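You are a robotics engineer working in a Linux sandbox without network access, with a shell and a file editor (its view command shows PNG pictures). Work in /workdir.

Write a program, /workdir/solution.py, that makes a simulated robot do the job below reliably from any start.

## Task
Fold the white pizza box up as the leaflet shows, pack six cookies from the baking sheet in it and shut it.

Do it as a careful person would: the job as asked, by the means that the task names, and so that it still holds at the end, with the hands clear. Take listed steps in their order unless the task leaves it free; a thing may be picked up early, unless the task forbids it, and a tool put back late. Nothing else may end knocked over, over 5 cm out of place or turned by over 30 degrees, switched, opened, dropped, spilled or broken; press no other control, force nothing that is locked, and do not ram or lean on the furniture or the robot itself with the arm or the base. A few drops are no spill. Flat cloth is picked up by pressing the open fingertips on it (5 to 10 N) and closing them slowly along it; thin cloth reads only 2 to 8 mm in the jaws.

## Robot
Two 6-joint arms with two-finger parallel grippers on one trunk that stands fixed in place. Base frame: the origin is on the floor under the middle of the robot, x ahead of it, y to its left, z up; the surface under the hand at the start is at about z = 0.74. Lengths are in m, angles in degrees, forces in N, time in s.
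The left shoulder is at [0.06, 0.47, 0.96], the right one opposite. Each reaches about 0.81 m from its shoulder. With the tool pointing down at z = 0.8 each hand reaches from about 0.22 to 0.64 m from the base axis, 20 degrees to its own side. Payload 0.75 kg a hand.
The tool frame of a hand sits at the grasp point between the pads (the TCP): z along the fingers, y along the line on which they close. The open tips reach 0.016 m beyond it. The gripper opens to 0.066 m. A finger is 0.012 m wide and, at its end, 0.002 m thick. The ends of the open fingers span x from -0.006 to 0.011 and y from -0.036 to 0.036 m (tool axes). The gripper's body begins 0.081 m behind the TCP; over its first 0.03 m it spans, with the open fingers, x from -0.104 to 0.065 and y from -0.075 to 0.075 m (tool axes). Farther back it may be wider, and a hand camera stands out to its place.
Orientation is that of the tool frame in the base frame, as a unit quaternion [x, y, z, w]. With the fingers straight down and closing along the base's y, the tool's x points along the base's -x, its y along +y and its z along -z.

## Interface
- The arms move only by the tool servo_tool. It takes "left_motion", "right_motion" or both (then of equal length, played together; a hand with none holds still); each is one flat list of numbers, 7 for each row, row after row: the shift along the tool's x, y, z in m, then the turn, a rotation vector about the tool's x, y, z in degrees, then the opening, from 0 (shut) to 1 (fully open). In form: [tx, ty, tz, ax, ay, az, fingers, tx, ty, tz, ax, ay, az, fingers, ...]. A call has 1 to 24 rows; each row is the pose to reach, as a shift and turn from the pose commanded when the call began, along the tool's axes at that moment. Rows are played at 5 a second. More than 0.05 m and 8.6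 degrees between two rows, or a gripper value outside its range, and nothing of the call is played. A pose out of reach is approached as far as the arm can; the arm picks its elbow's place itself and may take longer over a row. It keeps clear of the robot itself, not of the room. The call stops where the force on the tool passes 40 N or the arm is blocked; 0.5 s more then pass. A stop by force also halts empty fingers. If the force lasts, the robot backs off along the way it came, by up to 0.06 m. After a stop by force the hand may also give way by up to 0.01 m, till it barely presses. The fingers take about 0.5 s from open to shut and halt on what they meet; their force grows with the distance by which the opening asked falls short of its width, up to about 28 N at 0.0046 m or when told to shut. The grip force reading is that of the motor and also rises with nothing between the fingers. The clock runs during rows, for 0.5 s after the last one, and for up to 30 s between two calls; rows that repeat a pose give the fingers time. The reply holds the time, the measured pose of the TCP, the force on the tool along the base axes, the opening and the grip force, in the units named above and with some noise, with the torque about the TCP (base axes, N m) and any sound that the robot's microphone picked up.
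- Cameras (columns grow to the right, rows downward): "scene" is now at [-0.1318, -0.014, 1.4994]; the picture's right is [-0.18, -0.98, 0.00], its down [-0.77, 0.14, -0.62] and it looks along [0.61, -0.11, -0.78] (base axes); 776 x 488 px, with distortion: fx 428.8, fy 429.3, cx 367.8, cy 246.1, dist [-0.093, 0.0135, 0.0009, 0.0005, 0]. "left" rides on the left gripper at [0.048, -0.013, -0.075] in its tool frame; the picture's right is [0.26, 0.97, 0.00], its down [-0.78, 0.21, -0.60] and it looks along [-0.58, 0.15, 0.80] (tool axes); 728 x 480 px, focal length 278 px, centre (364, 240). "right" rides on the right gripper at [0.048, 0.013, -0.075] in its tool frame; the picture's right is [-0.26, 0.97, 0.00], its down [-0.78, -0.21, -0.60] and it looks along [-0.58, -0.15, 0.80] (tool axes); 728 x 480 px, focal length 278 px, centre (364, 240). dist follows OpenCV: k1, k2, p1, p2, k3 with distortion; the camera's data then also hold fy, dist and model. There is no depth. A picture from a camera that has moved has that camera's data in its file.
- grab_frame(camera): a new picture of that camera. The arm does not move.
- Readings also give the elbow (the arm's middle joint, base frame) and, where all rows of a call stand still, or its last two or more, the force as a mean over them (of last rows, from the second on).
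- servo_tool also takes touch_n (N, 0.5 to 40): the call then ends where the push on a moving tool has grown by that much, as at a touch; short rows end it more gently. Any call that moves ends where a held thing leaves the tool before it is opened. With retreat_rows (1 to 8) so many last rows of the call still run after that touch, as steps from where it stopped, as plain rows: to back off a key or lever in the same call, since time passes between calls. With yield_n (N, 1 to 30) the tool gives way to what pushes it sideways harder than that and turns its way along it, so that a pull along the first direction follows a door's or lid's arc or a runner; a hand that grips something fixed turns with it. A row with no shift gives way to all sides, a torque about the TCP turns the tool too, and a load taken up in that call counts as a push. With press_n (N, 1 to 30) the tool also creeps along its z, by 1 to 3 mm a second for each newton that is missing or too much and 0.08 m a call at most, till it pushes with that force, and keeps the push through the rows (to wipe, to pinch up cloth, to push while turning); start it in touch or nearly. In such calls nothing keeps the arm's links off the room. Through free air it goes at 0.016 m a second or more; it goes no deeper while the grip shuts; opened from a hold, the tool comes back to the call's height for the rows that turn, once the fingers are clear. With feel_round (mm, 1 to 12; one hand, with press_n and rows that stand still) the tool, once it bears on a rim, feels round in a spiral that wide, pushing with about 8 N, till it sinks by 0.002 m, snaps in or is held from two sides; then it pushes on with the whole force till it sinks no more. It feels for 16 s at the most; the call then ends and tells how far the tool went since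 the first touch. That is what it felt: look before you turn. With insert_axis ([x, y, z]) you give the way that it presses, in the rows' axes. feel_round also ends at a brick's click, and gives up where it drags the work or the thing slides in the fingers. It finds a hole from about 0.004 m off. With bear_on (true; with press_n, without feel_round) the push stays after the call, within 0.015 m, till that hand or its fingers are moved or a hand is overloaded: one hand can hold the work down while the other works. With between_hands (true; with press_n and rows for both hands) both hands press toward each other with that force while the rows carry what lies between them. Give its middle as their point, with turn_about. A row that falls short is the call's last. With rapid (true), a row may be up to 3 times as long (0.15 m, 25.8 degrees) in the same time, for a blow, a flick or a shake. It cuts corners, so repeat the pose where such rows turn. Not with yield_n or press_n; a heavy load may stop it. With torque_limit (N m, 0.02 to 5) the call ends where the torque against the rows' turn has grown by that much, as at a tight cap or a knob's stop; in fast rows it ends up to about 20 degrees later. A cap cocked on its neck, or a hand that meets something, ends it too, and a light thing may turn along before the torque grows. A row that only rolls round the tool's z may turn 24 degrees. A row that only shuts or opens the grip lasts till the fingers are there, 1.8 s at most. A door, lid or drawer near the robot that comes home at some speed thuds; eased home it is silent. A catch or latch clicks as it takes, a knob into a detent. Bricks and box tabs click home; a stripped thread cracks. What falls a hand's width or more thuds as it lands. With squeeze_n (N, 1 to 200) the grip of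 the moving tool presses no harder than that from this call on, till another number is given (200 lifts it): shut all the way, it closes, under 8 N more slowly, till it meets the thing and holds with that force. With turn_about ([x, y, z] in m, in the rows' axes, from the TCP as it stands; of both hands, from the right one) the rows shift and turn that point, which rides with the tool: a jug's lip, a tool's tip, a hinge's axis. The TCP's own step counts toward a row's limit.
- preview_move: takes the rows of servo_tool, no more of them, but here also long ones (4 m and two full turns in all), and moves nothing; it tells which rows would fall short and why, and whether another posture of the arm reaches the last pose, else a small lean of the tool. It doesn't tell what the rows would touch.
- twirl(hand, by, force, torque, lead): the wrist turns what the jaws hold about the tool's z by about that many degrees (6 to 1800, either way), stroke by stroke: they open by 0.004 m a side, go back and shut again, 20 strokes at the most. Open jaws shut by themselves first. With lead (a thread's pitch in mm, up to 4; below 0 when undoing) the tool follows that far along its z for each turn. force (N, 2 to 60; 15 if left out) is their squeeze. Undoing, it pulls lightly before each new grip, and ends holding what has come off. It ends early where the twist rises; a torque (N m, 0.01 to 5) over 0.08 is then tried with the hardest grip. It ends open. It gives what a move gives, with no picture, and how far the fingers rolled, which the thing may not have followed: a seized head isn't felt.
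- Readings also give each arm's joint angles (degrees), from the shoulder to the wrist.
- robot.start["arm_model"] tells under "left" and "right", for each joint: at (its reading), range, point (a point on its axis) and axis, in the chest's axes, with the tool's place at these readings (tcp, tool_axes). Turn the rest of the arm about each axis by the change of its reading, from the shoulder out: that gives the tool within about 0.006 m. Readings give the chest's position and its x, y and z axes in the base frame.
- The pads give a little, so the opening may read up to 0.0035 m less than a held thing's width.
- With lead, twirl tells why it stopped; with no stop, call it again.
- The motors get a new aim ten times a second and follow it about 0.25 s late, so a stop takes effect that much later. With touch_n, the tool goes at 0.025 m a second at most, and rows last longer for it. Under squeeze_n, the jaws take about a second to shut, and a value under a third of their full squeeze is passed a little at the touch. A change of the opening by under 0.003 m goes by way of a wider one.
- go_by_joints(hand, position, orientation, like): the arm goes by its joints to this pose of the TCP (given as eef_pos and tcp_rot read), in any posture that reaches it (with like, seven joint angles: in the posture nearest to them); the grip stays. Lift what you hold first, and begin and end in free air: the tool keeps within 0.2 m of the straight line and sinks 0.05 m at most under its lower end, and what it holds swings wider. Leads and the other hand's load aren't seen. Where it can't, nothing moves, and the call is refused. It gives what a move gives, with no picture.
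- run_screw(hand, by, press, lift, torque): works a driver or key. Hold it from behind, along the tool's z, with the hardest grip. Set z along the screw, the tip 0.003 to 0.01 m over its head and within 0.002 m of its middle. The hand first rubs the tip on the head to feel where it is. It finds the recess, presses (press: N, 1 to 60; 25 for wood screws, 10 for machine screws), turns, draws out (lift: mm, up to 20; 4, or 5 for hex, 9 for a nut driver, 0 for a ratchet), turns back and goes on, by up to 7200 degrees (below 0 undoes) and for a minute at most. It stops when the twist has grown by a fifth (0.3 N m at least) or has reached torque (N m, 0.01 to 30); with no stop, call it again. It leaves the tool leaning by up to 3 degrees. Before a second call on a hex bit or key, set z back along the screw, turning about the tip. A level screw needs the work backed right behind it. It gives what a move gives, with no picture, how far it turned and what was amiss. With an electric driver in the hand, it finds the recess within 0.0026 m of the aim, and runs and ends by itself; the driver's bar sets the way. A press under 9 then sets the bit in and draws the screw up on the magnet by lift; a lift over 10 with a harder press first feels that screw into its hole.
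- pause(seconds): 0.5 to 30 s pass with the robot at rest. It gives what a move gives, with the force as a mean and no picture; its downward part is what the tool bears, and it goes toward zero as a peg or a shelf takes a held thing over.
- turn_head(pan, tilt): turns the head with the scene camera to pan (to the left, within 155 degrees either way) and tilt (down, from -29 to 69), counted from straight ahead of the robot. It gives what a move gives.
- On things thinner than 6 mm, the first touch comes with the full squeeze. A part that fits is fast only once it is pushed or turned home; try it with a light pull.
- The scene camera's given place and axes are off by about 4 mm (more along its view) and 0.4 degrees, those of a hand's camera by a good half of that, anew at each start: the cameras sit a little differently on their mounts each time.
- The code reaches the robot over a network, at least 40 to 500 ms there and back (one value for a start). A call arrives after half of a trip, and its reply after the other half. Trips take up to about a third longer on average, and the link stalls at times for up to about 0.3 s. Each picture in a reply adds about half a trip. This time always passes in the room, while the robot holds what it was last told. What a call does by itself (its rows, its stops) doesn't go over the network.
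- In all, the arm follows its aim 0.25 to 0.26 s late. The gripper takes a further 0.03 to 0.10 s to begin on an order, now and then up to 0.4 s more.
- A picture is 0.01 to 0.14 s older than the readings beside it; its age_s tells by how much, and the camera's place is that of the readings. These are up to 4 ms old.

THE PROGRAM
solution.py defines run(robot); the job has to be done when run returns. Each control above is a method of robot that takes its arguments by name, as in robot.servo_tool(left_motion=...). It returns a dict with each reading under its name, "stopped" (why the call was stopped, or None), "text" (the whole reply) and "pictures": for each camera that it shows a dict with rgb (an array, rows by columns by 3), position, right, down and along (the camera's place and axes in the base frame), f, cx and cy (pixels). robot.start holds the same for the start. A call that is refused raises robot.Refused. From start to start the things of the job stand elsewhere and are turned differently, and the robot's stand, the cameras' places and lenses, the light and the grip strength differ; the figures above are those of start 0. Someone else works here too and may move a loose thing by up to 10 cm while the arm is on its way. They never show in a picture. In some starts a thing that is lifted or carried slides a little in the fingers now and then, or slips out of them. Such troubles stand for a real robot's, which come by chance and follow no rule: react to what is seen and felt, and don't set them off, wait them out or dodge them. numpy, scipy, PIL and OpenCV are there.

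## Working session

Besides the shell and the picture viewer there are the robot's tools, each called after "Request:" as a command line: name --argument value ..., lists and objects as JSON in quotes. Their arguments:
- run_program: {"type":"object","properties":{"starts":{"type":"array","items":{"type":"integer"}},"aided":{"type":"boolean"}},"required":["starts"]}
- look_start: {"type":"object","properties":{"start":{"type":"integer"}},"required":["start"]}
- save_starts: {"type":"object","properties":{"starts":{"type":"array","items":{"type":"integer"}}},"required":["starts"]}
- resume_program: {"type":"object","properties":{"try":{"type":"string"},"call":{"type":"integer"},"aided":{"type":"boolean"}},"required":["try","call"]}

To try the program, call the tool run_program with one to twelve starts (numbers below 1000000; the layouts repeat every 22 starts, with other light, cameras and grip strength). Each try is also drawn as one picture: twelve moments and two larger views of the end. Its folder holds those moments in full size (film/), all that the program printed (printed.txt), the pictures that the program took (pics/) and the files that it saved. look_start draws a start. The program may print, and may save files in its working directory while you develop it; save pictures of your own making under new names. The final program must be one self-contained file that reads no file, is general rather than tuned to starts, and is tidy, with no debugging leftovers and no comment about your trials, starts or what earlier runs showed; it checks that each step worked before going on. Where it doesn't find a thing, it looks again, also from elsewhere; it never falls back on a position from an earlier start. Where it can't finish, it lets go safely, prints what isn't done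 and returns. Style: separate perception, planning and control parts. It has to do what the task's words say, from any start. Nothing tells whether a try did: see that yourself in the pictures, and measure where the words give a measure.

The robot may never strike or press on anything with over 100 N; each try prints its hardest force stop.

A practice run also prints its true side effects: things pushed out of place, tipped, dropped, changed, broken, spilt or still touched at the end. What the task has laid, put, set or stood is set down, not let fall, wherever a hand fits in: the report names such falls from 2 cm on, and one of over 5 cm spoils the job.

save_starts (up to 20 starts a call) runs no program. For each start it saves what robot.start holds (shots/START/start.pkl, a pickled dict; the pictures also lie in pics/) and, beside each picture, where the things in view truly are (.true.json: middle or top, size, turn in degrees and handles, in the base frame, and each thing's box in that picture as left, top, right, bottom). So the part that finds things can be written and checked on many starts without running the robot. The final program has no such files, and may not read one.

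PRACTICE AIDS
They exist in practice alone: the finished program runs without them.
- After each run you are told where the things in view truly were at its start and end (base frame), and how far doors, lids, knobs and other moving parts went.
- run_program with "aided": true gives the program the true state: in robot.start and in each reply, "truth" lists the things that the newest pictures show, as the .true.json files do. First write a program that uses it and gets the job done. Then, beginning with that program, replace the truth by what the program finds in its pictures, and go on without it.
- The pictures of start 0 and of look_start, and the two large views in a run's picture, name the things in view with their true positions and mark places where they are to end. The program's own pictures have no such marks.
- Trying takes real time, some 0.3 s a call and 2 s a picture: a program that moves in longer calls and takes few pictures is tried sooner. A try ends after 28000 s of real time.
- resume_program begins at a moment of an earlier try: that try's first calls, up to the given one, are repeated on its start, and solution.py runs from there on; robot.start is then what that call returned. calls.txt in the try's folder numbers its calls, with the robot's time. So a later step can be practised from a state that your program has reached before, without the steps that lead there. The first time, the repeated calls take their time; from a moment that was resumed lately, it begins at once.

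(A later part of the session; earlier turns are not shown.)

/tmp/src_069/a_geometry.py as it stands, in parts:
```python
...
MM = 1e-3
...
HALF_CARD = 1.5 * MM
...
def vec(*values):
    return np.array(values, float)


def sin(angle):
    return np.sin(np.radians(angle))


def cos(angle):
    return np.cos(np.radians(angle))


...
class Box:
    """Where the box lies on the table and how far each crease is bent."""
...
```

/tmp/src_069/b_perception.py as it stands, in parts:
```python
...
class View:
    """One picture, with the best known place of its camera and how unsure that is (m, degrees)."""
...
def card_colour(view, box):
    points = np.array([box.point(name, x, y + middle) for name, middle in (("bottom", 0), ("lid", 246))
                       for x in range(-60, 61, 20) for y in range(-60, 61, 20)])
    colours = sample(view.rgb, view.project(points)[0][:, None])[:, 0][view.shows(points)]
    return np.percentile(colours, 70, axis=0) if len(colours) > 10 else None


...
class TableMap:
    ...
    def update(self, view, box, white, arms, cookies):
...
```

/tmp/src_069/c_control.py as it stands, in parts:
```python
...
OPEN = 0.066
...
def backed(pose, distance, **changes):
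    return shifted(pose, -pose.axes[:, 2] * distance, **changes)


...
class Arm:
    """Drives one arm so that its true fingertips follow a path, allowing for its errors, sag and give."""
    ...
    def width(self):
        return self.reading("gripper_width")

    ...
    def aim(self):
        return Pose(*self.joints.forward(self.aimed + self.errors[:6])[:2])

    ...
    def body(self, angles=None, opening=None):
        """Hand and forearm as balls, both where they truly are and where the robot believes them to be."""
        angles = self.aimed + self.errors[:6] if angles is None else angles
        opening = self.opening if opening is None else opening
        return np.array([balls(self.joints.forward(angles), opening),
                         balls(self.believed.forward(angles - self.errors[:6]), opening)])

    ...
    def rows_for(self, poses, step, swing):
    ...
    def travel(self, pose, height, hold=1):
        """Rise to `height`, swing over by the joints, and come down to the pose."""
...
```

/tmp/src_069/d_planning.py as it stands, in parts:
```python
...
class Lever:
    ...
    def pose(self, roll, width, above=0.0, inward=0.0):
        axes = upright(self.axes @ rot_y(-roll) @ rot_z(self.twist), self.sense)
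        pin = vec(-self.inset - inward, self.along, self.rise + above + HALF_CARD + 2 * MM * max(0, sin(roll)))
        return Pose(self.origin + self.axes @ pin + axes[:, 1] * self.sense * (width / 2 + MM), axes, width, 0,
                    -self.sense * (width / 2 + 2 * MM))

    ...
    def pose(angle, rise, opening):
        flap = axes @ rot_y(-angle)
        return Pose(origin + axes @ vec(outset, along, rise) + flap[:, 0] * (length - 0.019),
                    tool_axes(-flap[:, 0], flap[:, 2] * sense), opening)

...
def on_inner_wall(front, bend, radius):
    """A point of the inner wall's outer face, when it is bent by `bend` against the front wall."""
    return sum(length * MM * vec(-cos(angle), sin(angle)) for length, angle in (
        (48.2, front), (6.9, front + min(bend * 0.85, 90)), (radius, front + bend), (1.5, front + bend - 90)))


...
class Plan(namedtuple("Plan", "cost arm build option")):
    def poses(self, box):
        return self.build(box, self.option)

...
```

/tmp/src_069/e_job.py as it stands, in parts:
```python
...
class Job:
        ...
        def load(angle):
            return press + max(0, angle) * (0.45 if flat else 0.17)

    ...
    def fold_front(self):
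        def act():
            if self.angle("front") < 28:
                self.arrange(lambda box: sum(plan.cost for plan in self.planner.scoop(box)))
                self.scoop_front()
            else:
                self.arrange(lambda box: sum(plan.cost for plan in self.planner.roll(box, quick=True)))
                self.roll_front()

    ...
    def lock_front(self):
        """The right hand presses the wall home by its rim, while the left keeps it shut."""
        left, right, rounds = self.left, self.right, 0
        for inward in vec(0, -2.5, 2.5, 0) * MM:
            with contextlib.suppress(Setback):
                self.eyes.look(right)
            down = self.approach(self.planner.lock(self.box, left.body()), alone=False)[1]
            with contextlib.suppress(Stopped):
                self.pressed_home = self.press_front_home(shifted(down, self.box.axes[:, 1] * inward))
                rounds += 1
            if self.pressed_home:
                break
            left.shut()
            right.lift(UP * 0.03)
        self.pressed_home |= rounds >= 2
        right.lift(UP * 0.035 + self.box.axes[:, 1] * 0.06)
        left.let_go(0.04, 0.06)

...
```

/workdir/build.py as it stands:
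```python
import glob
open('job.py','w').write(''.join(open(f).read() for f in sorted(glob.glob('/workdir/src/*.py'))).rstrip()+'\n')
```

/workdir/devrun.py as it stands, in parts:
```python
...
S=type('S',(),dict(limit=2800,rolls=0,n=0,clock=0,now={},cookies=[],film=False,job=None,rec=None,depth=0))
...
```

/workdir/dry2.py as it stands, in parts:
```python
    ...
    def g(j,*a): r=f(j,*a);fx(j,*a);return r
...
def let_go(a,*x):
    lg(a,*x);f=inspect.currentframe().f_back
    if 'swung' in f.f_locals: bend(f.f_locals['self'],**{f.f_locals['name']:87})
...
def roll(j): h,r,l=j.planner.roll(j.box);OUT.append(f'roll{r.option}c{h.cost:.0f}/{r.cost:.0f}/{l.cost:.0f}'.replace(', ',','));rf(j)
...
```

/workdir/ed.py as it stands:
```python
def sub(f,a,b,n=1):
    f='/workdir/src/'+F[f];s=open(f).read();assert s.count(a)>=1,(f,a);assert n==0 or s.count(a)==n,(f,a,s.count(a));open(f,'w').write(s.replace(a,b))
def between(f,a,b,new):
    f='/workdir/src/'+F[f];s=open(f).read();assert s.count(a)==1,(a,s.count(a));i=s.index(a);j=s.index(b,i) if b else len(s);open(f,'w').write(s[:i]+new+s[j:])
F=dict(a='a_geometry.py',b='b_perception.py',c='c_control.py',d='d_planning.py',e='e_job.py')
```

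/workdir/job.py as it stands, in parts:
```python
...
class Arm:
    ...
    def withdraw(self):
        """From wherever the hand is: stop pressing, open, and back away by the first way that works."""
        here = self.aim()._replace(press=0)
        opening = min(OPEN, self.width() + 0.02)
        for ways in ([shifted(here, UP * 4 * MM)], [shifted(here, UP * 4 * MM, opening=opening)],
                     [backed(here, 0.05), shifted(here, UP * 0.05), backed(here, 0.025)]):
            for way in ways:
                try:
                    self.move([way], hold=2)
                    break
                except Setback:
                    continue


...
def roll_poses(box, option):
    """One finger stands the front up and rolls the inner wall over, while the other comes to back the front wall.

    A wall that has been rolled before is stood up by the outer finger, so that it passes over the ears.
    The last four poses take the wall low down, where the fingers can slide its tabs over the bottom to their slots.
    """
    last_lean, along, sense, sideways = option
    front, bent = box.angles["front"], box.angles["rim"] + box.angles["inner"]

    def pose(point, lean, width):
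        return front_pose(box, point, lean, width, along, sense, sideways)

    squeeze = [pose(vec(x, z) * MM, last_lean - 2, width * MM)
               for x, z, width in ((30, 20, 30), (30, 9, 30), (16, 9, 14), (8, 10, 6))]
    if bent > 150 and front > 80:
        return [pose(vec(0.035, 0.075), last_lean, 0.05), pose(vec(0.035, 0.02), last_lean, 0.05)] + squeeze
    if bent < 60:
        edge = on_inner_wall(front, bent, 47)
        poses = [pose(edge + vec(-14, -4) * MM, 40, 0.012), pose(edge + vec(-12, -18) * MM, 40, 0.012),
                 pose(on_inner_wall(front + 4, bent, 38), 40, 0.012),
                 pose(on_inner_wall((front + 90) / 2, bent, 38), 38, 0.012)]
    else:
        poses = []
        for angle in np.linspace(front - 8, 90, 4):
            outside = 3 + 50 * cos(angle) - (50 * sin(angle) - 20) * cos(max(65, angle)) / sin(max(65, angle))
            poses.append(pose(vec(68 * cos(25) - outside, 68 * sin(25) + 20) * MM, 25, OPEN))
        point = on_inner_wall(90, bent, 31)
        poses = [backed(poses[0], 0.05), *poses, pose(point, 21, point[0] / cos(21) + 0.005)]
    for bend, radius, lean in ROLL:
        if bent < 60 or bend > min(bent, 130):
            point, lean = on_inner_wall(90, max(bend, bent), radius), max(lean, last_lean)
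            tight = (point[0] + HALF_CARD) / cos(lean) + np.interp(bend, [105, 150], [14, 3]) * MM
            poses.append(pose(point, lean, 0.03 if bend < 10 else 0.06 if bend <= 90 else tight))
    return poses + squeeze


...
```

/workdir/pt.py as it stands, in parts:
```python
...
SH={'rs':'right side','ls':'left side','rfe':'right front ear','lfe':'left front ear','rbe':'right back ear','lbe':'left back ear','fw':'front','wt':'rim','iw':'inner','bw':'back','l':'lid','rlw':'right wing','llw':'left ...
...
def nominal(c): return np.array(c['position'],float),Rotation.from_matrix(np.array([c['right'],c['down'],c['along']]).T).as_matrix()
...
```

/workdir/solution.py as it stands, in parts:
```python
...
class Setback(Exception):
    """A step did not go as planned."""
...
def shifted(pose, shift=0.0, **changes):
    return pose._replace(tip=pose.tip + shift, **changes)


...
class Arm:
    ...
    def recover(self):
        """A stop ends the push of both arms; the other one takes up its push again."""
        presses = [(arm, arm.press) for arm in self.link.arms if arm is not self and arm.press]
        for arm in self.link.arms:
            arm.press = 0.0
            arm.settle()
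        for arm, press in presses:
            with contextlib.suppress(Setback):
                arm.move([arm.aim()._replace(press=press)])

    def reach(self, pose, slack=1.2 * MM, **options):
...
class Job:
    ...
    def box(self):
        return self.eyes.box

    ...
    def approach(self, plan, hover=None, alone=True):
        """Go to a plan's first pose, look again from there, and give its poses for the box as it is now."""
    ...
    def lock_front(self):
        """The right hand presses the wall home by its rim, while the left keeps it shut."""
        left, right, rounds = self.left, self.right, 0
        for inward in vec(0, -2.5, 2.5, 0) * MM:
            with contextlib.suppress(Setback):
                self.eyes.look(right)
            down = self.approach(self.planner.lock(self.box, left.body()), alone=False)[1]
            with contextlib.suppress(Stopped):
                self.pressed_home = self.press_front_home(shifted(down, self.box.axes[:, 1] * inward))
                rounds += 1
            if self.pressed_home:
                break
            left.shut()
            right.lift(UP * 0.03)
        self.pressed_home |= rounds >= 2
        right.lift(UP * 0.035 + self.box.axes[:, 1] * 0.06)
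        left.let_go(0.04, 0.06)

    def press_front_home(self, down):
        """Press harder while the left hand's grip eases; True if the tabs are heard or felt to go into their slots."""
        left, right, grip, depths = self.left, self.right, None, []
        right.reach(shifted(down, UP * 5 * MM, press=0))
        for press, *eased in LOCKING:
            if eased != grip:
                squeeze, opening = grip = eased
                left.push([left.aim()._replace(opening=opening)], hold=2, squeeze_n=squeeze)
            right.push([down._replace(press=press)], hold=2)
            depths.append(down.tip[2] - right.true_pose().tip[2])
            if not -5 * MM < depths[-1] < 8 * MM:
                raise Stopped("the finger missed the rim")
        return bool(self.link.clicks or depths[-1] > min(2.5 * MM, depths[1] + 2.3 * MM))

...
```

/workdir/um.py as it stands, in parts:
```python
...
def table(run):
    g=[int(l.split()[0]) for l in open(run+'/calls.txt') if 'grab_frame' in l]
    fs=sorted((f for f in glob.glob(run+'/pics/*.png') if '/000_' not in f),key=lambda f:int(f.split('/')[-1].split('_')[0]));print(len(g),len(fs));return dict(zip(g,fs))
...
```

```bash
cd /workdir && grep "^9 [0-9]" d3.txt; cat > tl.py <<'EOF'
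from dry2 import *
st=pickle.load(open('shots/1/start.pkl','rb'))
class Rb: start=st
def trial(x,y,yaw,opt=None,verbose=False):
    j=Job(Rb);e=j.eyes;c=st['pictures']['scene'];v=View(c,*nominal(c),(.004,.4));e.box=Box(.322,-.074,158);e.white=card_colour(v,e.box);e.table.update(v,e.box,e.white,np.zeros((0,4)),[vec(a,b,.76) for a in(.32,.4,.48) for b in(.23,.31)])
    A={SH[k]:v for k,v in dict(rs=85,ls=85,rfe=89,lfe=89,rbe=87,lbe=87,fw=43).items()}
    b=e.box=Box(x,y,yaw,A);h,r,l=j.planner.roll(b)
    if opt: l=l._replace(option=opt)
    j.travel(j.right,h.poses(b)[0]);j.travel(j.left,r.poses(b)[-1]);ob=j.left.body()[0];rows=[]
    m=Arm.move
    def mv(a,poses,step=.03,swing=7,hold=1): rows.extend(a.rows_for(poses,.01,3));m(a,poses,step,swing)
    Arm.move=mv;j.travel(j.right,l.poses(b)[0]);Arm.move=m;best=(9,)
    for i,w in enumerate(rows):
        o=j.right.body(w.angles,w.opening)[0];g=np.linalg.norm(o[:,None,:3]-ob[:,:3],axis=2)-o[:,None,3]-ob[:,3]
        best=min(best,(round(g.min(),3),i,len(rows),*map(int,np.unravel_index(g.argmin(),g.shape)),str((o[0,:3]*1e3).round())))
    print((x,y,yaw),h.option[:3],l.option,'min',best,'end',g.min().round(3))
if __name__=='__main__':
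  for p in ((.36,-.07,180),(.38,-.06,172),(.34,-.15,180)):
    for o in (None,(-.08,30,15,1),(-.08,30,15,-1),(-.08,30,25,1),(-.08,20,25,1),(-.08,20,25,-1)): trial(*p,o)
EOF
python3 tl.py
```

```text
9 39s/965s (368,-261,191) ls p140 rs (400,-263,160) p140 lbe rbe lfe rfe fw (400,-270,170) [ng it: the left arm cannot reach] (370,-288,174) (370,-217,145) roll(0,0.05,1,-30)c2/10/1 llw (385,-219,160) p136 lf p126 rlw (385,-201,190) p136 (385,-201,180) pack cr0/0 cr5/0 cr20/5 cr5/0 cr20/5 cr35/20 shut 0 tuck(20,12,50,-1)c1 bs(10,0,90)c2
(0.36, -0.07, 180) ('left side', 0.055, 1) (-0.08, 30, 15, 1) min (np.float64(0.013), 69, 74, 2, 15, '[441.  22. 853.]') end 0.016
(0.36, -0.07, 180) ('left side', 0.055, 1) (-0.08, 30, 15, 1) min (np.float64(0.013), 69, 74, 2, 15, '[441.  22. 853.]') end 0.016
(0.36, -0.07, 180) ('left side', 0.055, 1) (-0.08, 30, 15, -1) min (np.float64(0.013), 25, 30, 6, 15, '[443.  23. 852.]') end 0.016Traceback (most recent call last):
  File "/workdir/tl.py", line 19, in <module>
    for o in (None,(-.08,30,15,1),(-.08,30,15,-1),(-.08,30,25,1),(-.08,20,25,1),(-.08,20,25,-1)): trial(*p,o)
                                                                                                  ~~~~~^^^^^^
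  File "/workdir/tl.py", line 12, in trial
    Arm.move=mv;j.travel(j.right,l.poses(b)[0]);Arm.move=m;best=(9,)
                ~~~~~~~~^^^^^^^^^^^^^^^^^^^^^^^
  File "/workdir/job.py", line 1793, in travel
    arm.travel(pose, height, hold)
    ~~~~~~~~~~^^^^^^^^^^^^^^^^^^^^
  File "/workdir/job.py", line 1078, in travel
    self.move(way + [pose], step=0.04, swing=8, hold=hold)
    ~~~~~~~~~^^^^^^^^^^^^^^^^^^^^^^^^^^^^^^^^^^^^^^^^^^^^^
  File "/workdir/tl.py", line 11, in mv
    def mv(a,poses,step=.03,swing=7,hold=1): rows.extend(a.rows_for(poses,.01,3));m(a,poses,step,swing)
                                                         ~~~~~~~~~~^^^^^^^^^^^^^
  File "/workdir/job.py", line 973, in rows_for
    raise Setback(f"the {self.hand} arm cannot reach")
job.Setback: the right arm cannot reach
```

```bash
cd /workdir && sed -i "s/    if opt: l=l._replace(option=opt)/    if opt: l=j.planner.choose(j.right,b,lock_poses,[opt])\n    if l.cost>=100: return\n    h=h._replace(option=('right side',.055,HS,-3,25))\n    if j.planner.strain(j.right,h.poses(b))>50: return/; s/h.option\[:3\],l.option,/h.option[2],l.option,round(l.cost),/; s/round(g.min(),3),i/round(g.min()*1e3),i/" tl.py && python3 - <<'EOF'
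import tl
for p in ((.36,-.07,180),(.34,-.11,180),(.34,-.15,180)):
  for tl.HS in (1,-1):
    for o in [(-.08,a,b,s) for a,b in((30,15),(30,25),(20,25),(38,25)) for s in(1,-1)]:
      m=tl.Arm.move
      try: tl.trial(*p,o)
      except tl.Setback as e: print(p,o,e);tl.Arm.move=m
EOF
```

```text
(0.36, -0.07, 180) 1 (-0.08, 30, 15, 1) 1 min (-8, 27, 38, 0, 15, '[405.   3. 875.]') end 0.016
(0.36, -0.07, 180) 1 (-0.08, 30, 15, -1) 2 min (-9, 48, 75, 0, 15, '[397.  -1. 877.]') end 0.016
(0.36, -0.07, 180) -1 (-0.08, 30, 15, 1) 1 min (-10, 48, 74, 0, 15, '[400.   1. 877.]') end 0.016
(0.36, -0.07, 180) -1 (-0.08, 30, 15, -1) 2 min (-7, 27, 38, 4, 15, '[406.   1. 875.]') end 0.016
```

```bash
cd /workdir && PYTHONPATH=/workdir python3 - <<'EOF'
from ed import *
sub('e','''            down = self.approach(self.planner.lock(self.box, left.body()), alone=False)[1]
            with contextlib.suppress(Stopped):
                self.pressed_home''','''            with contextlib.suppress(Setback):
                down = self.approach_rim()
                self.pressed_home''')
sub('e','''    def press_front_home(self, down):''','''    def approach_rim(self):
        """The right hand comes from the lid's side, since the straight way may lead through the left hand."""
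        plan = self.planner.lock(self.box, self.left.body())
        self.travel(self.right, shifted(plan.poses(self.box)[0], self.box.axes @ vec(0, 0.08, 0.025)), hold=0)
        return self.approach(plan, alone=False)[1]

    def press_front_home(self, down):''')
EOF
python3 build.py; cat > variant.py <<'EOF'
_lock=Job.lock_front
def lock(j):
    if S.rolls==1: raise Setback('forced')
    _lock(j)
Job.lock_front=lock
def stop(j): raise TimeoutError('dev end')
Job.fold_lid_edges=stop
_film=film
def film(n,*w): _film(n if S.rolls>1 else 0,*w)
EOF
cp devrun.py solution.py; cat rl; cat fl.py
```

```text
#!/bin/bash
# rl RUN_start nth nlines
f=/workdir/runs/$1/log.txt; t=$(grep -n "> roll_front" $f | sed -n ${2:-1}p | cut -d: -f1); echo "== $1"; tail -n +$t $f | head -${3:-40} | grep -v "look#\|plan wall\|shut r" | sed -E 's/stopped in //; s/\(the readings.*//; s/; the commanded.*//; s/\([0-9]+,-?[0-9]+,[0-9]+\) //; s/ ls=[0-9]+//; s/ rs=[0-9]+//; s/ +/ /g' | cut -c1-110
import sys,re
for f in sys.argv[1:]:
    L=open(f'/workdir/runs/{f}/log.txt').read().split('\n');cur=[];plan=''
    for l in L:
        if 'plan lever' in l: plan=l.split('lever')[1].strip()
        m=re.search(r' L w(\S+) t(\S+) B\[(\S+) (\S+)\] A\[(\S+) (\S+)\] F\[(\S+) (\S+) (\S+)\] g(\S+)',l)
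        if m: cur.append([float(x) for x in m.groups()])
        elif 'look#' in l and cur:
            r=re.search(r' (ls|rs|llw|rlw|lf)=(\S+)',l);b=re.search(r'\((\d+),(-?\d+),(\d+)\)',l)
            if len(cur)>=5:
                s,a,c,d=cur[-5:-1]
                print(f[4:].replace('start',''),plan[:18].ljust(18),b.group(0),f'seat t{s[1]:.1f} A{s[4]:.0f},{s[5]:.1f} F{s[8]:.0f}|w{a[0]:.0f} A{a[4]:.0f}|w{c[0]:.0f} t{c[1]:.1f} B{c[2]:.0f} A{c[4]:.0f},{c[5]:.1f} F{c[6]:.0f},{c[7]:.0f},{c[8]:.0f}|w{d[0]:.0f} B{d[2]:.0f}',r.group(0) if r else '')
            cur=[]
```

Request:
run_program --starts '[331,333,343,336]' --aided true

```text
start 331: the program ran to its end; ended at 752 s after 464 calls; force stops 0; side effects: none; picture: runs/070_start331/film.png
truly, at the start (base frame, m): white pizza box middle [0.322, -0.074, 0.741], turned 158.0 degrees; cookie middle [0.317, 0.225, 0.753], turned 114.0 degrees; white pizza box inside top [0.322, -0.076, 0.743], turned 158.0 degrees; cookie middle [0.481, 0.237, 0.753], turned -86.0 degrees; cookie middle [0.393, 0.311, 0.753], turned 64.0 degrees; cookie middle [0.475, 0.317, 0.753], turned -36.0 degrees; cookie middle [0.399, 0.231, 0.753], turned 14.0 degrees; cookie middle [0.311, 0.305, 0.753], turned 164.0 degrees; stand pillar middle [0.466, 0.402, 0.789], turned -90.0 degrees; stand pillar middle [0.518, 0.402, 0.789], turned -90.0 degrees; pink ice cream ball middle [0.476, 0.49, 0.771], turned -20.0 degrees; white pizza box right side middle [0.21, -0.029, 0.741], turned to 0.0 degrees (shut 90.0, open 0.0); white pizza box front wall middle [0.369, 0.043, 0.741], turned to -0.0 degrees (shut 90.0, open 0.0); white pizza box right front ear middle [0.258, 0.089, 0.741], turned to -0.0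 degrees (shut 90.0, open 0.0); wafer roll middle [0.566, 0.402, 0.783], turned -90.0 degrees; white pizza box wall top middle [0.379, 0.068, 0.741], turned to -0.0 degrees (shut 90.0, open 0.0)
truly, at the end (base frame, m): white pizza box middle [0.345, -0.047, 0.742], turned 179.0 degrees; cookie middle [0.319, 0.216, 0.753], turned 113.0 degrees; white pizza box inside top [0.345, -0.048, 0.743], turned 179.0 degrees; cookie middle [0.481, 0.237, 0.753], turned -86.0 degrees; cookie middle [0.393, 0.311, 0.753], turned 64.0 degrees; cookie middle [0.475, 0.317, 0.753], turned -36.0 degrees; cookie middle [0.399, 0.231, 0.753], turned 14.0 degrees; cookie middle [0.311, 0.305, 0.753], turned 164.0 degrees; white pizza box lid flap middle [0.34, -0.409, 0.742], turned to 0.1 degrees (shut 90.0, open 0.0); stand pillar middle [0.466, 0.402, 0.789], turned -90.0 degrees; pink ice cream ball middle [0.476, 0.49, 0.771], turned -20.0 degrees; purple t-shirt middle [0.289, -0.657, 0.771]; white pizza box right lid wing middle [0.231, -0.295, 0.742], turned to 0.2 degrees (shut 90.0, open 0.0); white pizza box lid middle [0.342, -0.293, 0.741], turned to 0.1 degrees (shut 90.0, open 0.0); stand pillar middle [0.518, 0.402, 0.789], turned -90.0 degrees; baking sheet middle [0.396, 0.271, 0.742], turned 94.0 degrees
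truly, parts that move: white pizza box right side turns from 90 (shut) to 0 (open) degrees: 0 at the start, 0 to 136.8 on the way, 81.7 at the end; white pizza box front wall turns from 90 (shut) to 0 (open) degrees: -0 at the start, -0.2 to 90.6 on the way, 51.7 at the end; white pizza box right front ear turns from 90 (shut) to 0 (open) degrees: -0 at the start, -3.3 to 144.2 on the way, 85.2 at the end; white pizza box wall top turns from 90 (shut) to 0 (open) degrees: -0 at the start, -0 to 97.4 on the way, 25.6 at the end; white pizza box lid flap turns from 90 (shut) to 0 (open) degrees: 0 at the start, 0 to 0.2 on the way, 0.1 at the end; white pizza box left lid wing turns from 90 (shut) to 0 (open) degrees: 0 at the start, 0 to 0.8 on the way, 0.8 at the end; white pizza box lid turns from 90 (shut) to 0 (open) degrees: -0 at the start, -0.1 to 0.1 on the way, 0.1 at the end; white pizza box back wall turns from 90 (shut) to 0 (open) degrees: -0 at the start, -1.8 to 2.1 on the way, -0.1 at the end
folding the front wall and locking it: forced
folding the front wall and locking it: the inner wall did not roll in
folding the front wall and locking it: the inner wall did not roll in
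Gave up at: dev abort: rolls. Not done: folding and locking the front wall, folding the lid's wings and flap, packing six cookies, shutting the lid.

start 333: the program ran to its end; ended at 737 s after 510 calls; force stops 1, the hardest at 40 N; side effects: none; picture: runs/070_start333/film.png
truly, at the start (base frame, m): white pizza box middle [0.334, -0.065, 0.741], turned 143.0 degrees; cookie middle [0.42, 0.314, 0.753], turned 52.0 degrees; white pizza box inside top [0.333, -0.066, 0.743], turned 143.0 degrees; cookie middle [0.408, 0.234, 0.753], turned 1.0 degrees; cookie middle [0.339, 0.326, 0.753], turned 151.0 degrees; cookie middle [0.327, 0.247, 0.753], turned 102.0 degrees; cookie middle [0.501, 0.301, 0.753], turned -48.0 degrees; cookie middle [0.489, 0.222, 0.753], turned -98.0 degrees; white pizza box front wall middle [0.41, 0.036, 0.741], turned to -0.0 degrees (shut 90.0, open 0.0); white pizza box wall top middle [0.426, 0.058, 0.741], turned to -0.0 degrees (shut 90.0, open 0.0); white pizza box right side middle [0.238, 0.007, 0.741], turned to 0.0 degrees (shut 90.0, open 0.0); white pizza box inner wall middle [0.442, 0.079, 0.741], turned to 0.0 degrees (shut 90.0, open 0.0); white pizza box right front ear middle [0.314, 0.109, 0.741], turned to 0.0 degrees (shut 90.0, open 0.0); white pizza box left side middle [0.431, -0.137, 0.741], turned to 0.0 degrees (shut 90.0, open 0.0); white pizza box left front ear middle [0.507, -0.035, 0.741], turned to -0.0 degrees (shut 90.0, open 0.0); white pizza box back wall middle [0.259, -0.166, 0.741], turned to -0.0 degrees (shut 90.0, open 0.0)
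truly, at the end (base frame, m): white pizza box middle [0.372, -0.012, 0.742], turned 155.0 degrees; cookie middle [0.42, 0.314, 0.753], turned 52.0 degrees; white pizza box inside top [0.371, -0.013, 0.743], turned 155.0 degrees; cookie middle [0.408, 0.234, 0.753], turned 1.0 degrees; cookie middle [0.339, 0.326, 0.753], turned 151.0 degrees; cookie middle [0.327, 0.247, 0.753], turned 102.0 degrees; cookie middle [0.501, 0.301, 0.753], turned -48.0 degrees; cookie middle [0.489, 0.222, 0.753], turned -98.0 degrees; purple t-shirt middle [0.289, -0.607, 0.771]; stand pillar middle [0.466, 0.452, 0.789], turned -90.0 degrees; white pizza box lid flap middle [0.217, -0.34, 0.742], turned to 0.3 degrees (shut 90.0, open 0.0); pink ice cream ball middle [0.476, 0.54, 0.771], turned -20.0 degrees; stand pillar middle [0.518, 0.452, 0.789], turned -90.0 degrees; white pizza box left lid wing middle [0.366, -0.285, 0.742], turned to 0.3 degrees (shut 90.0, open 0.0); baking sheet middle [0.414, 0.274, 0.742], turned 82.0 degrees; white pizza box lid middle [0.267, -0.235, 0.741], turned to 0.0 degrees (shut 90.0, open 0.0)
truly, parts that move: white pizza box front wall turns from 90 (shut) to 0 (open) degrees: -0 at the start, -0.1 to 90.6 on the way, 89.4 at the end; white pizza box wall top turns from 90 (shut) to 0 (open) degrees: -0 at the start, -0 to 95 on the way, 93.5 at the end; white pizza box right side turns from 90 (shut) to 0 (open) degrees: 0 at the start, 0 to 136.9 on the way, 91.6 at the end; white pizza box inner wall turns from 90 (shut) to 0 (open) degrees: 0 at the start, 0 to 117.3 on the way, 85.7 at the end; white pizza box right front ear turns from 90 (shut) to 0 (open) degrees: 0 at the start, -3.5 to 141.2 on the way, 89.6 at the end; white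 pizza box left side turns from 90 (shut) to 0 (open) degrees: 0 at the start, 0 to 139.4 on the way, 89.8 at the end; white pizza box left front ear turns from 90 (shut) to 0 (open) degrees: -0 at the start, -7 to 139.7 on the way, 89.6 at the end; white pizza box back wall turns from 90 (shut) to 0 (open) degrees: -0 at the start, -4.8 to 2.8 on the way, -0 at the end
folding the front wall and locking it: forced
folding the front wall and locking it: the inner wall did not roll in
Gave up at: dev end. Not done: folding the lid's wings and flap, packing six cookies, shutting the lid.

start 343: the program ran to its end; ended at 620 s after 367 calls; force stops 0; side effects: cookie box front is still touched; cookie box inner is still touched; cookie box right dust is still touched; picture: runs/070_start343/film.png
truly, at the start (base frame, m): white pizza box middle [0.356, -0.199, 0.741], turned -148.0 degrees; cookie middle [0.478, 0.12, 0.753], turned -20.0 degrees; white pizza box inside top [0.357, -0.201, 0.743], turned -148.0 degrees; cookie middle [0.478, 0.2, 0.753], turned -70.0 degrees; cookie middle [0.396, 0.2, 0.753], turned -170.0 degrees; cookie middle [0.314, 0.12, 0.753], turned 140.0 degrees; cookie middle [0.314, 0.2, 0.753], turned 90.0 degrees; cookie middle [0.396, 0.12, 0.753], turned -120.0 degrees; white pizza box front wall middle [0.29, -0.092, 0.741], turned to -0.0 degrees (shut 90.0, open 0.0); white pizza box wall top middle [0.276, -0.069, 0.741], turned to 0.0 degrees (shut 90.0, open 0.0); stand pillar middle [0.516, 0.352, 0.789], turned -90.0 degrees; white pizza box inner wall middle [0.262, -0.046, 0.741], turned to 0.0 degrees (shut 90.0, open 0.0); white pizza box left front ear middle [0.392, -0.027, 0.741],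 turned to -0.0 degrees (shut 90.0, open 0.0); baking sheet middle [0.396, 0.16, 0.742], turned -90.0 degrees; white pizza box left side middle [0.459, -0.136, 0.741], turned to 0.0 degrees (shut 90.0, open 0.0); stand pillar middle [0.568, 0.352, 0.789], turned -90.0 degrees
truly, at the end (base frame, m): white pizza box middle [0.339, 0.382, 0.926], turned 164.0 degrees; cookie middle [0.478, 0.12, 0.753], turned -20.0 degrees; white pizza box inside top [0.338, 0.38, 0.926], turned 164.0 degrees; cookie middle [0.478, 0.2, 0.753], turned -70.0 degrees; cookie middle [0.314, 0.12, 0.753], turned 140.0 degrees; cookie middle [0.314, 0.2, 0.753], turned 90.0 degrees; cookie middle [0.396, 0.12, 0.753], turned -120.0 degrees; white pizza box right front ear middle [0.279, 0.474, 0.98], turned to 89.2 degrees (shut 90.0, open 0.0); white pizza box wall top middle [0.337, 0.448, 1.018], turned to 61.1 degrees (shut 90.0, open 0.0); white pizza box front wall middle [0.345, 0.461, 0.996], turned to 85.8 degrees (shut 90.0, open 0.0); white pizza box inner wall middle [0.338, 0.437, 0.996], turned to 75.4 degrees (shut 90.0, open 0.0); white pizza box right side middle [0.24, 0.397, 0.925], turned to 87.6 degrees (shut 90.0, open 0.0); white pizza box left side middle [0.423, 0.346, 0.967], turned to 87.6 degrees (shut 90.0, open 0.0); white pizza box right back ear middle [0.252, 0.303, 0.883], turned to 85.5 degrees (shut 90.0, open 0.0); white pizza box back wall middle [0.322, 0.273, 0.865], turned to 2.2 degrees (shut 90.0, open 0.0); white pizza box left back ear middle [0.385, 0.258, 0.909], turned to 67.2 degrees (shut 90.0, open 0.0)
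truly, parts that move: white pizza box front wall turns from 90 (shut) to 0 (open) degrees: -0 at the start, -0.9 to 90.6 on the way, 85.8 at the end; white pizza box wall top turns from 90 (shut) to 0 (open) degrees: 0 at the start, -0.4 to 97.3 on the way, 61.1 at the end; white pizza box inner wall turns from 90 (shut) to 0 (open) degrees: 0 at the start, 0 to 110.7 on the way, 75.4 at the end; white pizza box left front ear turns from 90 (shut) to 0 (open) degrees: -0 at the start, -0.8 to 143.5 on the way, 89.2 at the end; white pizza box left side turns from 90 (shut) to 0 (open) degrees: 0 at the start, 0 to 133.3 on the way, 87.6 at the end; white pizza box right side turns from 90 (shut) to 0 (open) degrees: 0 at the start, 0 to 137.3 on the way, 87.6 at the end; white pizza box right back ear turns from 90 (shut) to 0 (open) degrees: 0 at the start, -4.3 to 161.7 on the way, 85.5 at the end; white pizza box right lid wing turns from 90 (shut) to 0 (open) degrees: 0 at the start, 0 to 0.5 on the way, 0.5 at the end
folding the front wall and locking it: forced
Gave up at: folding the front wall and locking it: the box cannot be made out. Not done: folding and locking the front wall, folding the lid's wings and flap, packing six cookies, shutting the lid.

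start 336: the program ran to its end; ended at 661 s after 393 calls; force stops 1, the hardest at 44 N; side effects: none; picture: runs/070_start336/film.png
truly, at the start (base frame, m): white pizza box middle [0.374, -0.221, 0.741], turned 175.0 degrees; cookie middle [0.397, 0.12, 0.753], turned -47.0 degrees; white pizza box inside top [0.374, -0.223, 0.743], turned 175.0 degrees; cookie middle [0.32, 0.142, 0.753], turned -97.0 degrees; cookie middle [0.343, 0.221, 0.753], turned 3.0 degrees; cookie middle [0.297, 0.064, 0.753], turned 163.0 degrees; cookie middle [0.373, 0.041, 0.753], turned -147.0 degrees; cookie middle [0.42, 0.198, 0.753], turned 53.0 degrees; baking sheet middle [0.358, 0.131, 0.742], turned -17.0 degrees; white pizza box front wall middle [0.386, -0.096, 0.741], turned to -0.0 degrees (shut 90.0, open 0.0); white pizza box wall top middle [0.388, -0.068, 0.741], turned to -0.0 degrees (shut 90.0, open 0.0); white pizza box right front ear middle [0.266, -0.083, 0.741], turned to -0.0 degrees (shut 90.0, open 0.0); white pizza box inner wall middle [0.391, -0.042, 0.741], turned to 0.0 degrees (shut 90.0, open 0.0); white pizza box right side middle [0.254, -0.21, 0.741], turned to 0.0 degrees (shut 90.0, open 0.0); stand pillar middle [0.516, 0.252, 0.789], turned -90.0 degrees; white pizza box left front ear middle [0.506, -0.105, 0.741], turned to -0.0 degrees (shut 90.0, open 0.0)
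truly, at the end (base frame, m): white pizza box middle [0.329, -0.158, 0.742], turned 180.0 degrees; cookie middle [0.397, 0.12, 0.753], turned -47.0 degrees; white pizza box inside top [0.329, -0.16, 0.743], turned 180.0 degrees; cookie middle [0.32, 0.142, 0.753], turned -97.0 degrees; cookie middle [0.343, 0.221, 0.753], turned 3.0 degrees; cookie middle [0.297, 0.064, 0.753], turned 163.0 degrees; cookie middle [0.373, 0.041, 0.753], turned -147.0 degrees; cookie middle [0.42, 0.198, 0.753], turned 53.0 degrees; white pizza box lid middle [0.328, -0.405, 0.741], turned to 0.1 degrees (shut 90.0, open 0.0); white pizza box lid flap middle [0.327, -0.521, 0.742], turned to 0.0 degrees (shut 90.0, open 0.0); white pizza box right lid wing middle [0.217, -0.407, 0.742], turned to 0.1 degrees (shut 90.0, open 0.0); white pizza box left lid wing middle [0.439, -0.409, 0.742], turned to 0.5 degrees (shut 90.0, open 0.0); white pizza box right back ear middle [0.255, -0.259, 0.769], turned to 84.3 degrees (shut 90.0, open 0.0); white pizza box back wall middle [0.328, -0.284, 0.742], turned to -0.2 degrees (shut 90.0, open 0.0); white pizza box left back ear middle [0.401, -0.26, 0.769], turned to 84.0 degrees (shut 90.0, open 0.0); pink ice cream ball middle [0.526, 0.34, 0.771], turned -20.0 degrees
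truly, parts that move: white pizza box front wall turns from 90 (shut) to 0 (open) degrees: -0 at the start, -0.7 to 90.6 on the way, 51.5 at the end; white pizza box wall top turns from 90 (shut) to 0 (open) degrees: -0 at the start, -0.3 to 97.3 on the way, 25.1 at the end; white pizza box right front ear turns from 90 (shut) to 0 (open) degrees: -0 at the start, -4.8 to 145.4 on the way, 86.6 at the end; white pizza box inner wall turns from 90 (shut) to 0 (open) degrees: 0 at the start, 0 to 127 on the way, 74.1 at the end; white pizza box right side turns from 90 (shut) to 0 (open) degrees: 0 at the start, 0 to 137.8 on the way, 82.1 at the end; white pizza box left front ear turns from 90 (shut) to 0 (open) degrees: -0 at the start, -6.4 to 151.5 on the way, 89.6 at the end; white pizza box left side turns from 90 (shut) to 0 (open) degrees: 0 at the start, 0 to 138.8 on the way, 83 at the end; white pizza box right lid wing turns from 90 (shut) to 0 (open) degrees: 0 at the start, 0 to 0.1 on the way, 0.1 at the end
folding the front wall and locking it: forced
folding the front wall and locking it: stopped in row 5 (left hand): the force on the tool passed its limit at 44 N (the readings are from after the stop); the commanded pose is now the measured one
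folding the front wall and locking it: the inner wall did not roll in
Gave up at: dev abort: rolls. Not done: folding and locking the front wall, folding the lid's wings and flap, packing six cookies, shutting the lid.
```

```bash
cd /workdir && ./rl 070_start331 2 30; ./rl 070_start333 2 22; ./rl 070_start336 2 12; ./rl 066_start22 1 18
```

```text
== 070_start331
 622 > roll_front
 636 #351 r [-98 50 22] e [-2 -1 1] F [-5 -4 14] w2 fw=52 iw=62
 636 plan roll l (0,0.05,1,0) c1
 641 #355 l [46 -128 80] e [-1 0 0] F [-0 -0 3] w66 fw=52 wt=51 iw=62 rfe=85
 646 #360 l [45 -84 31] e [-2 -7 -3] F [4 -8 3] w66 fw=66 wt=49 iw=60 rfe=92
 648 #363 l [46 -98 29] e [-1 4 3] F [0 -2 0] w49 fw=60 wt=46 iw=75 rfe=88
 650 #366 l [45 -95 27] e [-1 6 4] F [-1 1 -0] w44 fw=70 wt=7 iw=114 rfe=99
 651 #369 l [45 -96 26] e [-0 5 3] F [-5 8 6] w44 fw=70 wt=7 iw=114 rfe=97
 653 #372 l [45 -96 26] e [-0 4 3] F [-5 11 8] w44 fw=71 wt=7 iw=114 rfe=93
 655 #375 l [45 -96 26] e [-0 1 3] F [-5 10 9] w44 fw=70 wt=7 iw=114 rfe=89
 658 #378 l [45 -100 11] e [-1 -11 1] F [4 -6 21] w42 fw=70 wt=18 iw=104 rfe=89
 660 #381 l [45 -100 10] e [-0 0 -0] F [-4 5 7] w42 fw=69 wt=18 iw=104 rfe=89
 662 #384 l [45 -100 10] e [0 0 -0] F [-3 3 5] w42 fw=69 wt=18 iw=104 rfe=89
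 664 shut l 42.1
 665 #388 l [44 -97 3] e [-1 -7 -6] F [4 -9 14] w40 fw=75 wt=14 iw=109 rfe=94
 667 #391 l [44 -96 3] e [-1 4 0] F [-5 6 2] w40 fw=74 wt=14 iw=109 rfe=89
 669 #394 l [44 -96 3] e [0 0 0] F [-5 6 -0] w40 fw=74 wt=14 iw=109 rfe=89
 671 shut l 39.9
 671 !! folding the front wall and locking it: the inner wall did not roll in
 688 > roll_front
 700 #413 r [-97 51 22] e [-0 -0 1] F [-2 -2 15] w2 fw=52 iw=67 lfe=89
== 070_start333
 599 > roll_front
 608 #351 r [92 48 22] e [-0 -1 1] F [-0 -2 16] w2 fw=51 wt=42 iw=65 rfe=89
 608 plan roll l (0,0.05,1,0) c1
 612 #355 l [44 -132 80] e [-0 1 0] F [-1 0 1] w66 fw=51 wt=42 iw=65 rfe=89 lfe=82
 616 #360 l [43 -89 32] e [-3 -8 -2] F [6 -3 2] w66 fw=65 wt=42 iw=64 rfe=89 lfe=84
 618 #363 l [43 -91 27] e [-2 6 0] F [-0 -1 2] w50 fw=73 wt=34 iw=77 rfe=89 lfe=87
 620 #366 l [43 -93 23] e [6 5 0] F [3 1 0] w45 fw=76 wt=24 iw=96 rfe=89 lfe=88
 622 #369 l [44 -95 17] e [-1 -1 8] F [9 -3 12] w42 fw=80 wt=20 iw=108 rfe=89 lfe=89
 624 #372 l [44 -94 5] e [-1 -0 -5] F [6 -2 4] w34 fw=86 wt=26 iw=115 rfe=90 lfe=89
 626 #375 l [43 -94 3] e [2 9 -2] F [-8 8 -6] w33 fw=86 wt=27 iw=116 rfe=90 lfe=89
 627 #378 l [44 -94 2] e [1 -1 -1] F [-8 8 -7] w32 fw=87 wt=27 iw=117 rfe=90 lfe=89
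 629 shut l 31.7
 630 #382 l [44 -93 2] e [3 -1 -0] F [7 1 0] w32 fw=86 wt=30 iw=114 rfe=90 lfe=89
 632 #385 l [44 -94 2] e [0 9 -0] F [-6 10 -4] w32 fw=86 wt=30 iw=114 rfe=90 lfe=89
 634 #388 l [44 -94 2] e [-0 -0 0] F [-6 9 -5] w32 fw=86 wt=31 iw=114 rfe=90 lfe=89
 635 shut l 32.5
 635 !! folding the front wall and locking it: the inner wall did not roll in
== 070_start336
 564 > roll_front
 575 #312 r [-97 58 21] e [-0 -1 -0] F [-3 -1 8] w2 fw=90 wt=70 iw=108
 575 plan roll l (0,0.05,1,0) c1
 580 #316 l [51 -89 72] e [3 -1 -3] F [2 -5 1] w50 fw=90 wt=70 iw=106 rfe=90
 583 #321 l [48 -84 47] e [0 5 27] F [7 -14 27] w52 fw=51 wt=78 iw=41 rfe=92
 585 STOP row 5 (left hand): the force on the tool passed its limit at 44 N 
 586 #325 r [-96 59 21] e [-0 0 0] F [-0 -0 8] w2 fw=50 wt=69 iw=52 rfe=90
== 066_start22
 519 > roll_front
 534 #262 r [-100 57 21] e [0 -1 -0] F [-2 -1 10] w2 fw=43 lfe=88
 534 plan roll l (0,0.05,1,0) c1
 539 #266 l [47 -190 61] e [-1 -1 -2] F [-1 1 1] w12 fw=43 wt=1 iw=1 rfe=87 lfe=88
 545 #271 l [46 -114 80] e [-1 -2 -1] F [1 -5 2] w30 fw=87 wt=4 iw=3 rfe=89
 547 #274 l [45 -98 68] e [-2 1 5] F [2 -6 4] w60 fw=91 wt=26 iw=14 rfe=93
 550 #277 l [46 -85 43] e [-2 4 4] F [2 -4 6] w60 fw=90 wt=67 iw=15 rfe=98
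 552 #280 l [46 -88 31] e [-1 1 4] F [1 -3 8] w48 fw=83 wt=89 iw=25 rfe=89
 555 #283 l [47 -90 19] e [0 -1 -4] F [0 -3 6] w27 fw=88 wt=97 iw=52 rfe=90
 558 #286 l [55 -87 5] e [7 -3 -5] F [1 -3 6] w28 fw=89 wt=97 iw=60 rfe=90
 560 #289 l [56 -95 6] e [7 3 1] F [-1 6 1] w12 fw=90 wt=70 iw=110 rfe=90
 563 #292 l [55 -95 5] e [-1 -1 -0] F [-0 6 -1] w8 fw=90 wt=70 iw=110 rfe=90
 565 shut l 8.5
```

```bash
cd /workdir && PYTHONPATH=/workdir python3 - <<'EOF'
from ed import *
sub('d','''    A wall that has been rolled before is stood up by the outer finger, so that it passes over the ears.
''','''    A wall that has been rolled before is stood up by the outer finger, while the inner one passes over it.
''')
sub('d','''        poses = []
        for angle in np.linspace(front - 8, 90, 4):
            outside = 3 + 50 * cos(angle) - (50 * sin(angle) - 20) * cos(max(65, angle)) / sin(max(65, angle))
            poses.append(pose(vec(68 * cos(25) - outside, 68 * sin(25) + 20) * MM, 25, OPEN))
        point = on_inner_wall(90, bent, 31)
        poses = [backed(poses[0], 0.05), *poses, pose(point, 21, point[0] / cos(21) + 0.005)]
''','''        poses = [standing_up(angle, OPEN) for angle in np.linspace(front - 10, 90, 4)] + [standing_up(90, 0.04)]
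        poses.insert(0, backed(poses[0], 0.045))
''')
sub('d','''    squeeze = [pose(vec(x, z) * MM''','''    def standing_up(angle, width):
        height, slope = np.clip(48 * sin(angle) - 10, 5, 38), max(57, angle)
        outside = 50 * cos(angle) - (50 * sin(angle) - height) * cos(slope) / sin(slope) + (90 - angle) / 6
        return pose(vec(-outside, height) * MM + vec(cos(33), sin(33)) * (width + 2 * MM), 33, width)

    squeeze = [pose(vec(x, z) * MM''')
sub('d','''            tight = (point[0] + HALF_CARD) / cos(lean) + np.interp(bend, [105, 150], [14, 3]) * MM
            poses.append(pose(point, lean, 0.03 if bend < 10 else 0.06 if bend <= 90 else tight))
''','''            tight = (point[0] + HALF_CARD) / cos(lean)
            loose = 0.03 if bend < 10 else 0.06 if bend <= 90 else tight + np.interp(bend, [105, 150], [14, 3]) * MM
            poses.append(pose(point, lean, loose if bent < 60 else tight))
''')
sub('e','''            if self.angle("front") < 28:''','''            if self.angle("front") < 28 and self.angle("rim", "inner") < 60:''')
sub('e','''        left.let_go(0.04, 0.06)''','''        left.let_go(0.04 if self.link.clicks else OPEN, 0.06)''')
sub('c','''        """From wherever the hand is: stop pressing, open, and back away by the first way that works."""
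        here = self.aim()._replace(press=0)
        opening = min(OPEN, self.width() + 0.02)
''','''        """From wherever the hand is: stop pressing, open, and back away by the first way that works.

        Doubled card springs apart and wedges itself in the jaws, unless they open all the way.
        """
        here = self.aim()._replace(press=0)
        opening = OPEN if self.width() > 5 * MM else 0.022
''')
EOF
python3 build.py; python3 dry2.py 1 8 | cut -c1-200
```

```text
1 7s/922s (322,-74,158) ls (340,-74,158) p140 rs (430,-119,180) p140 lbe rbe lfe (340,-44,180) earL rfe (370,-74,180) fw roll(0,0.05,1,0)c2/1/1 llw p136 lf p126 rlw (430,-74,180) p136 pack cl0/5 cr0/0
8 25s/906s (379,-275,168) ls p140 rs (415,-275,170) p140 lbe rbe lfe rfe fw (370,-290,175) (370,-215,150) roll(0,0.05,1,-30)c2/10/1 rollL!10 llw (385,-185,160) p136 lf p126 rlw (460,-185,170) p136 pac
```

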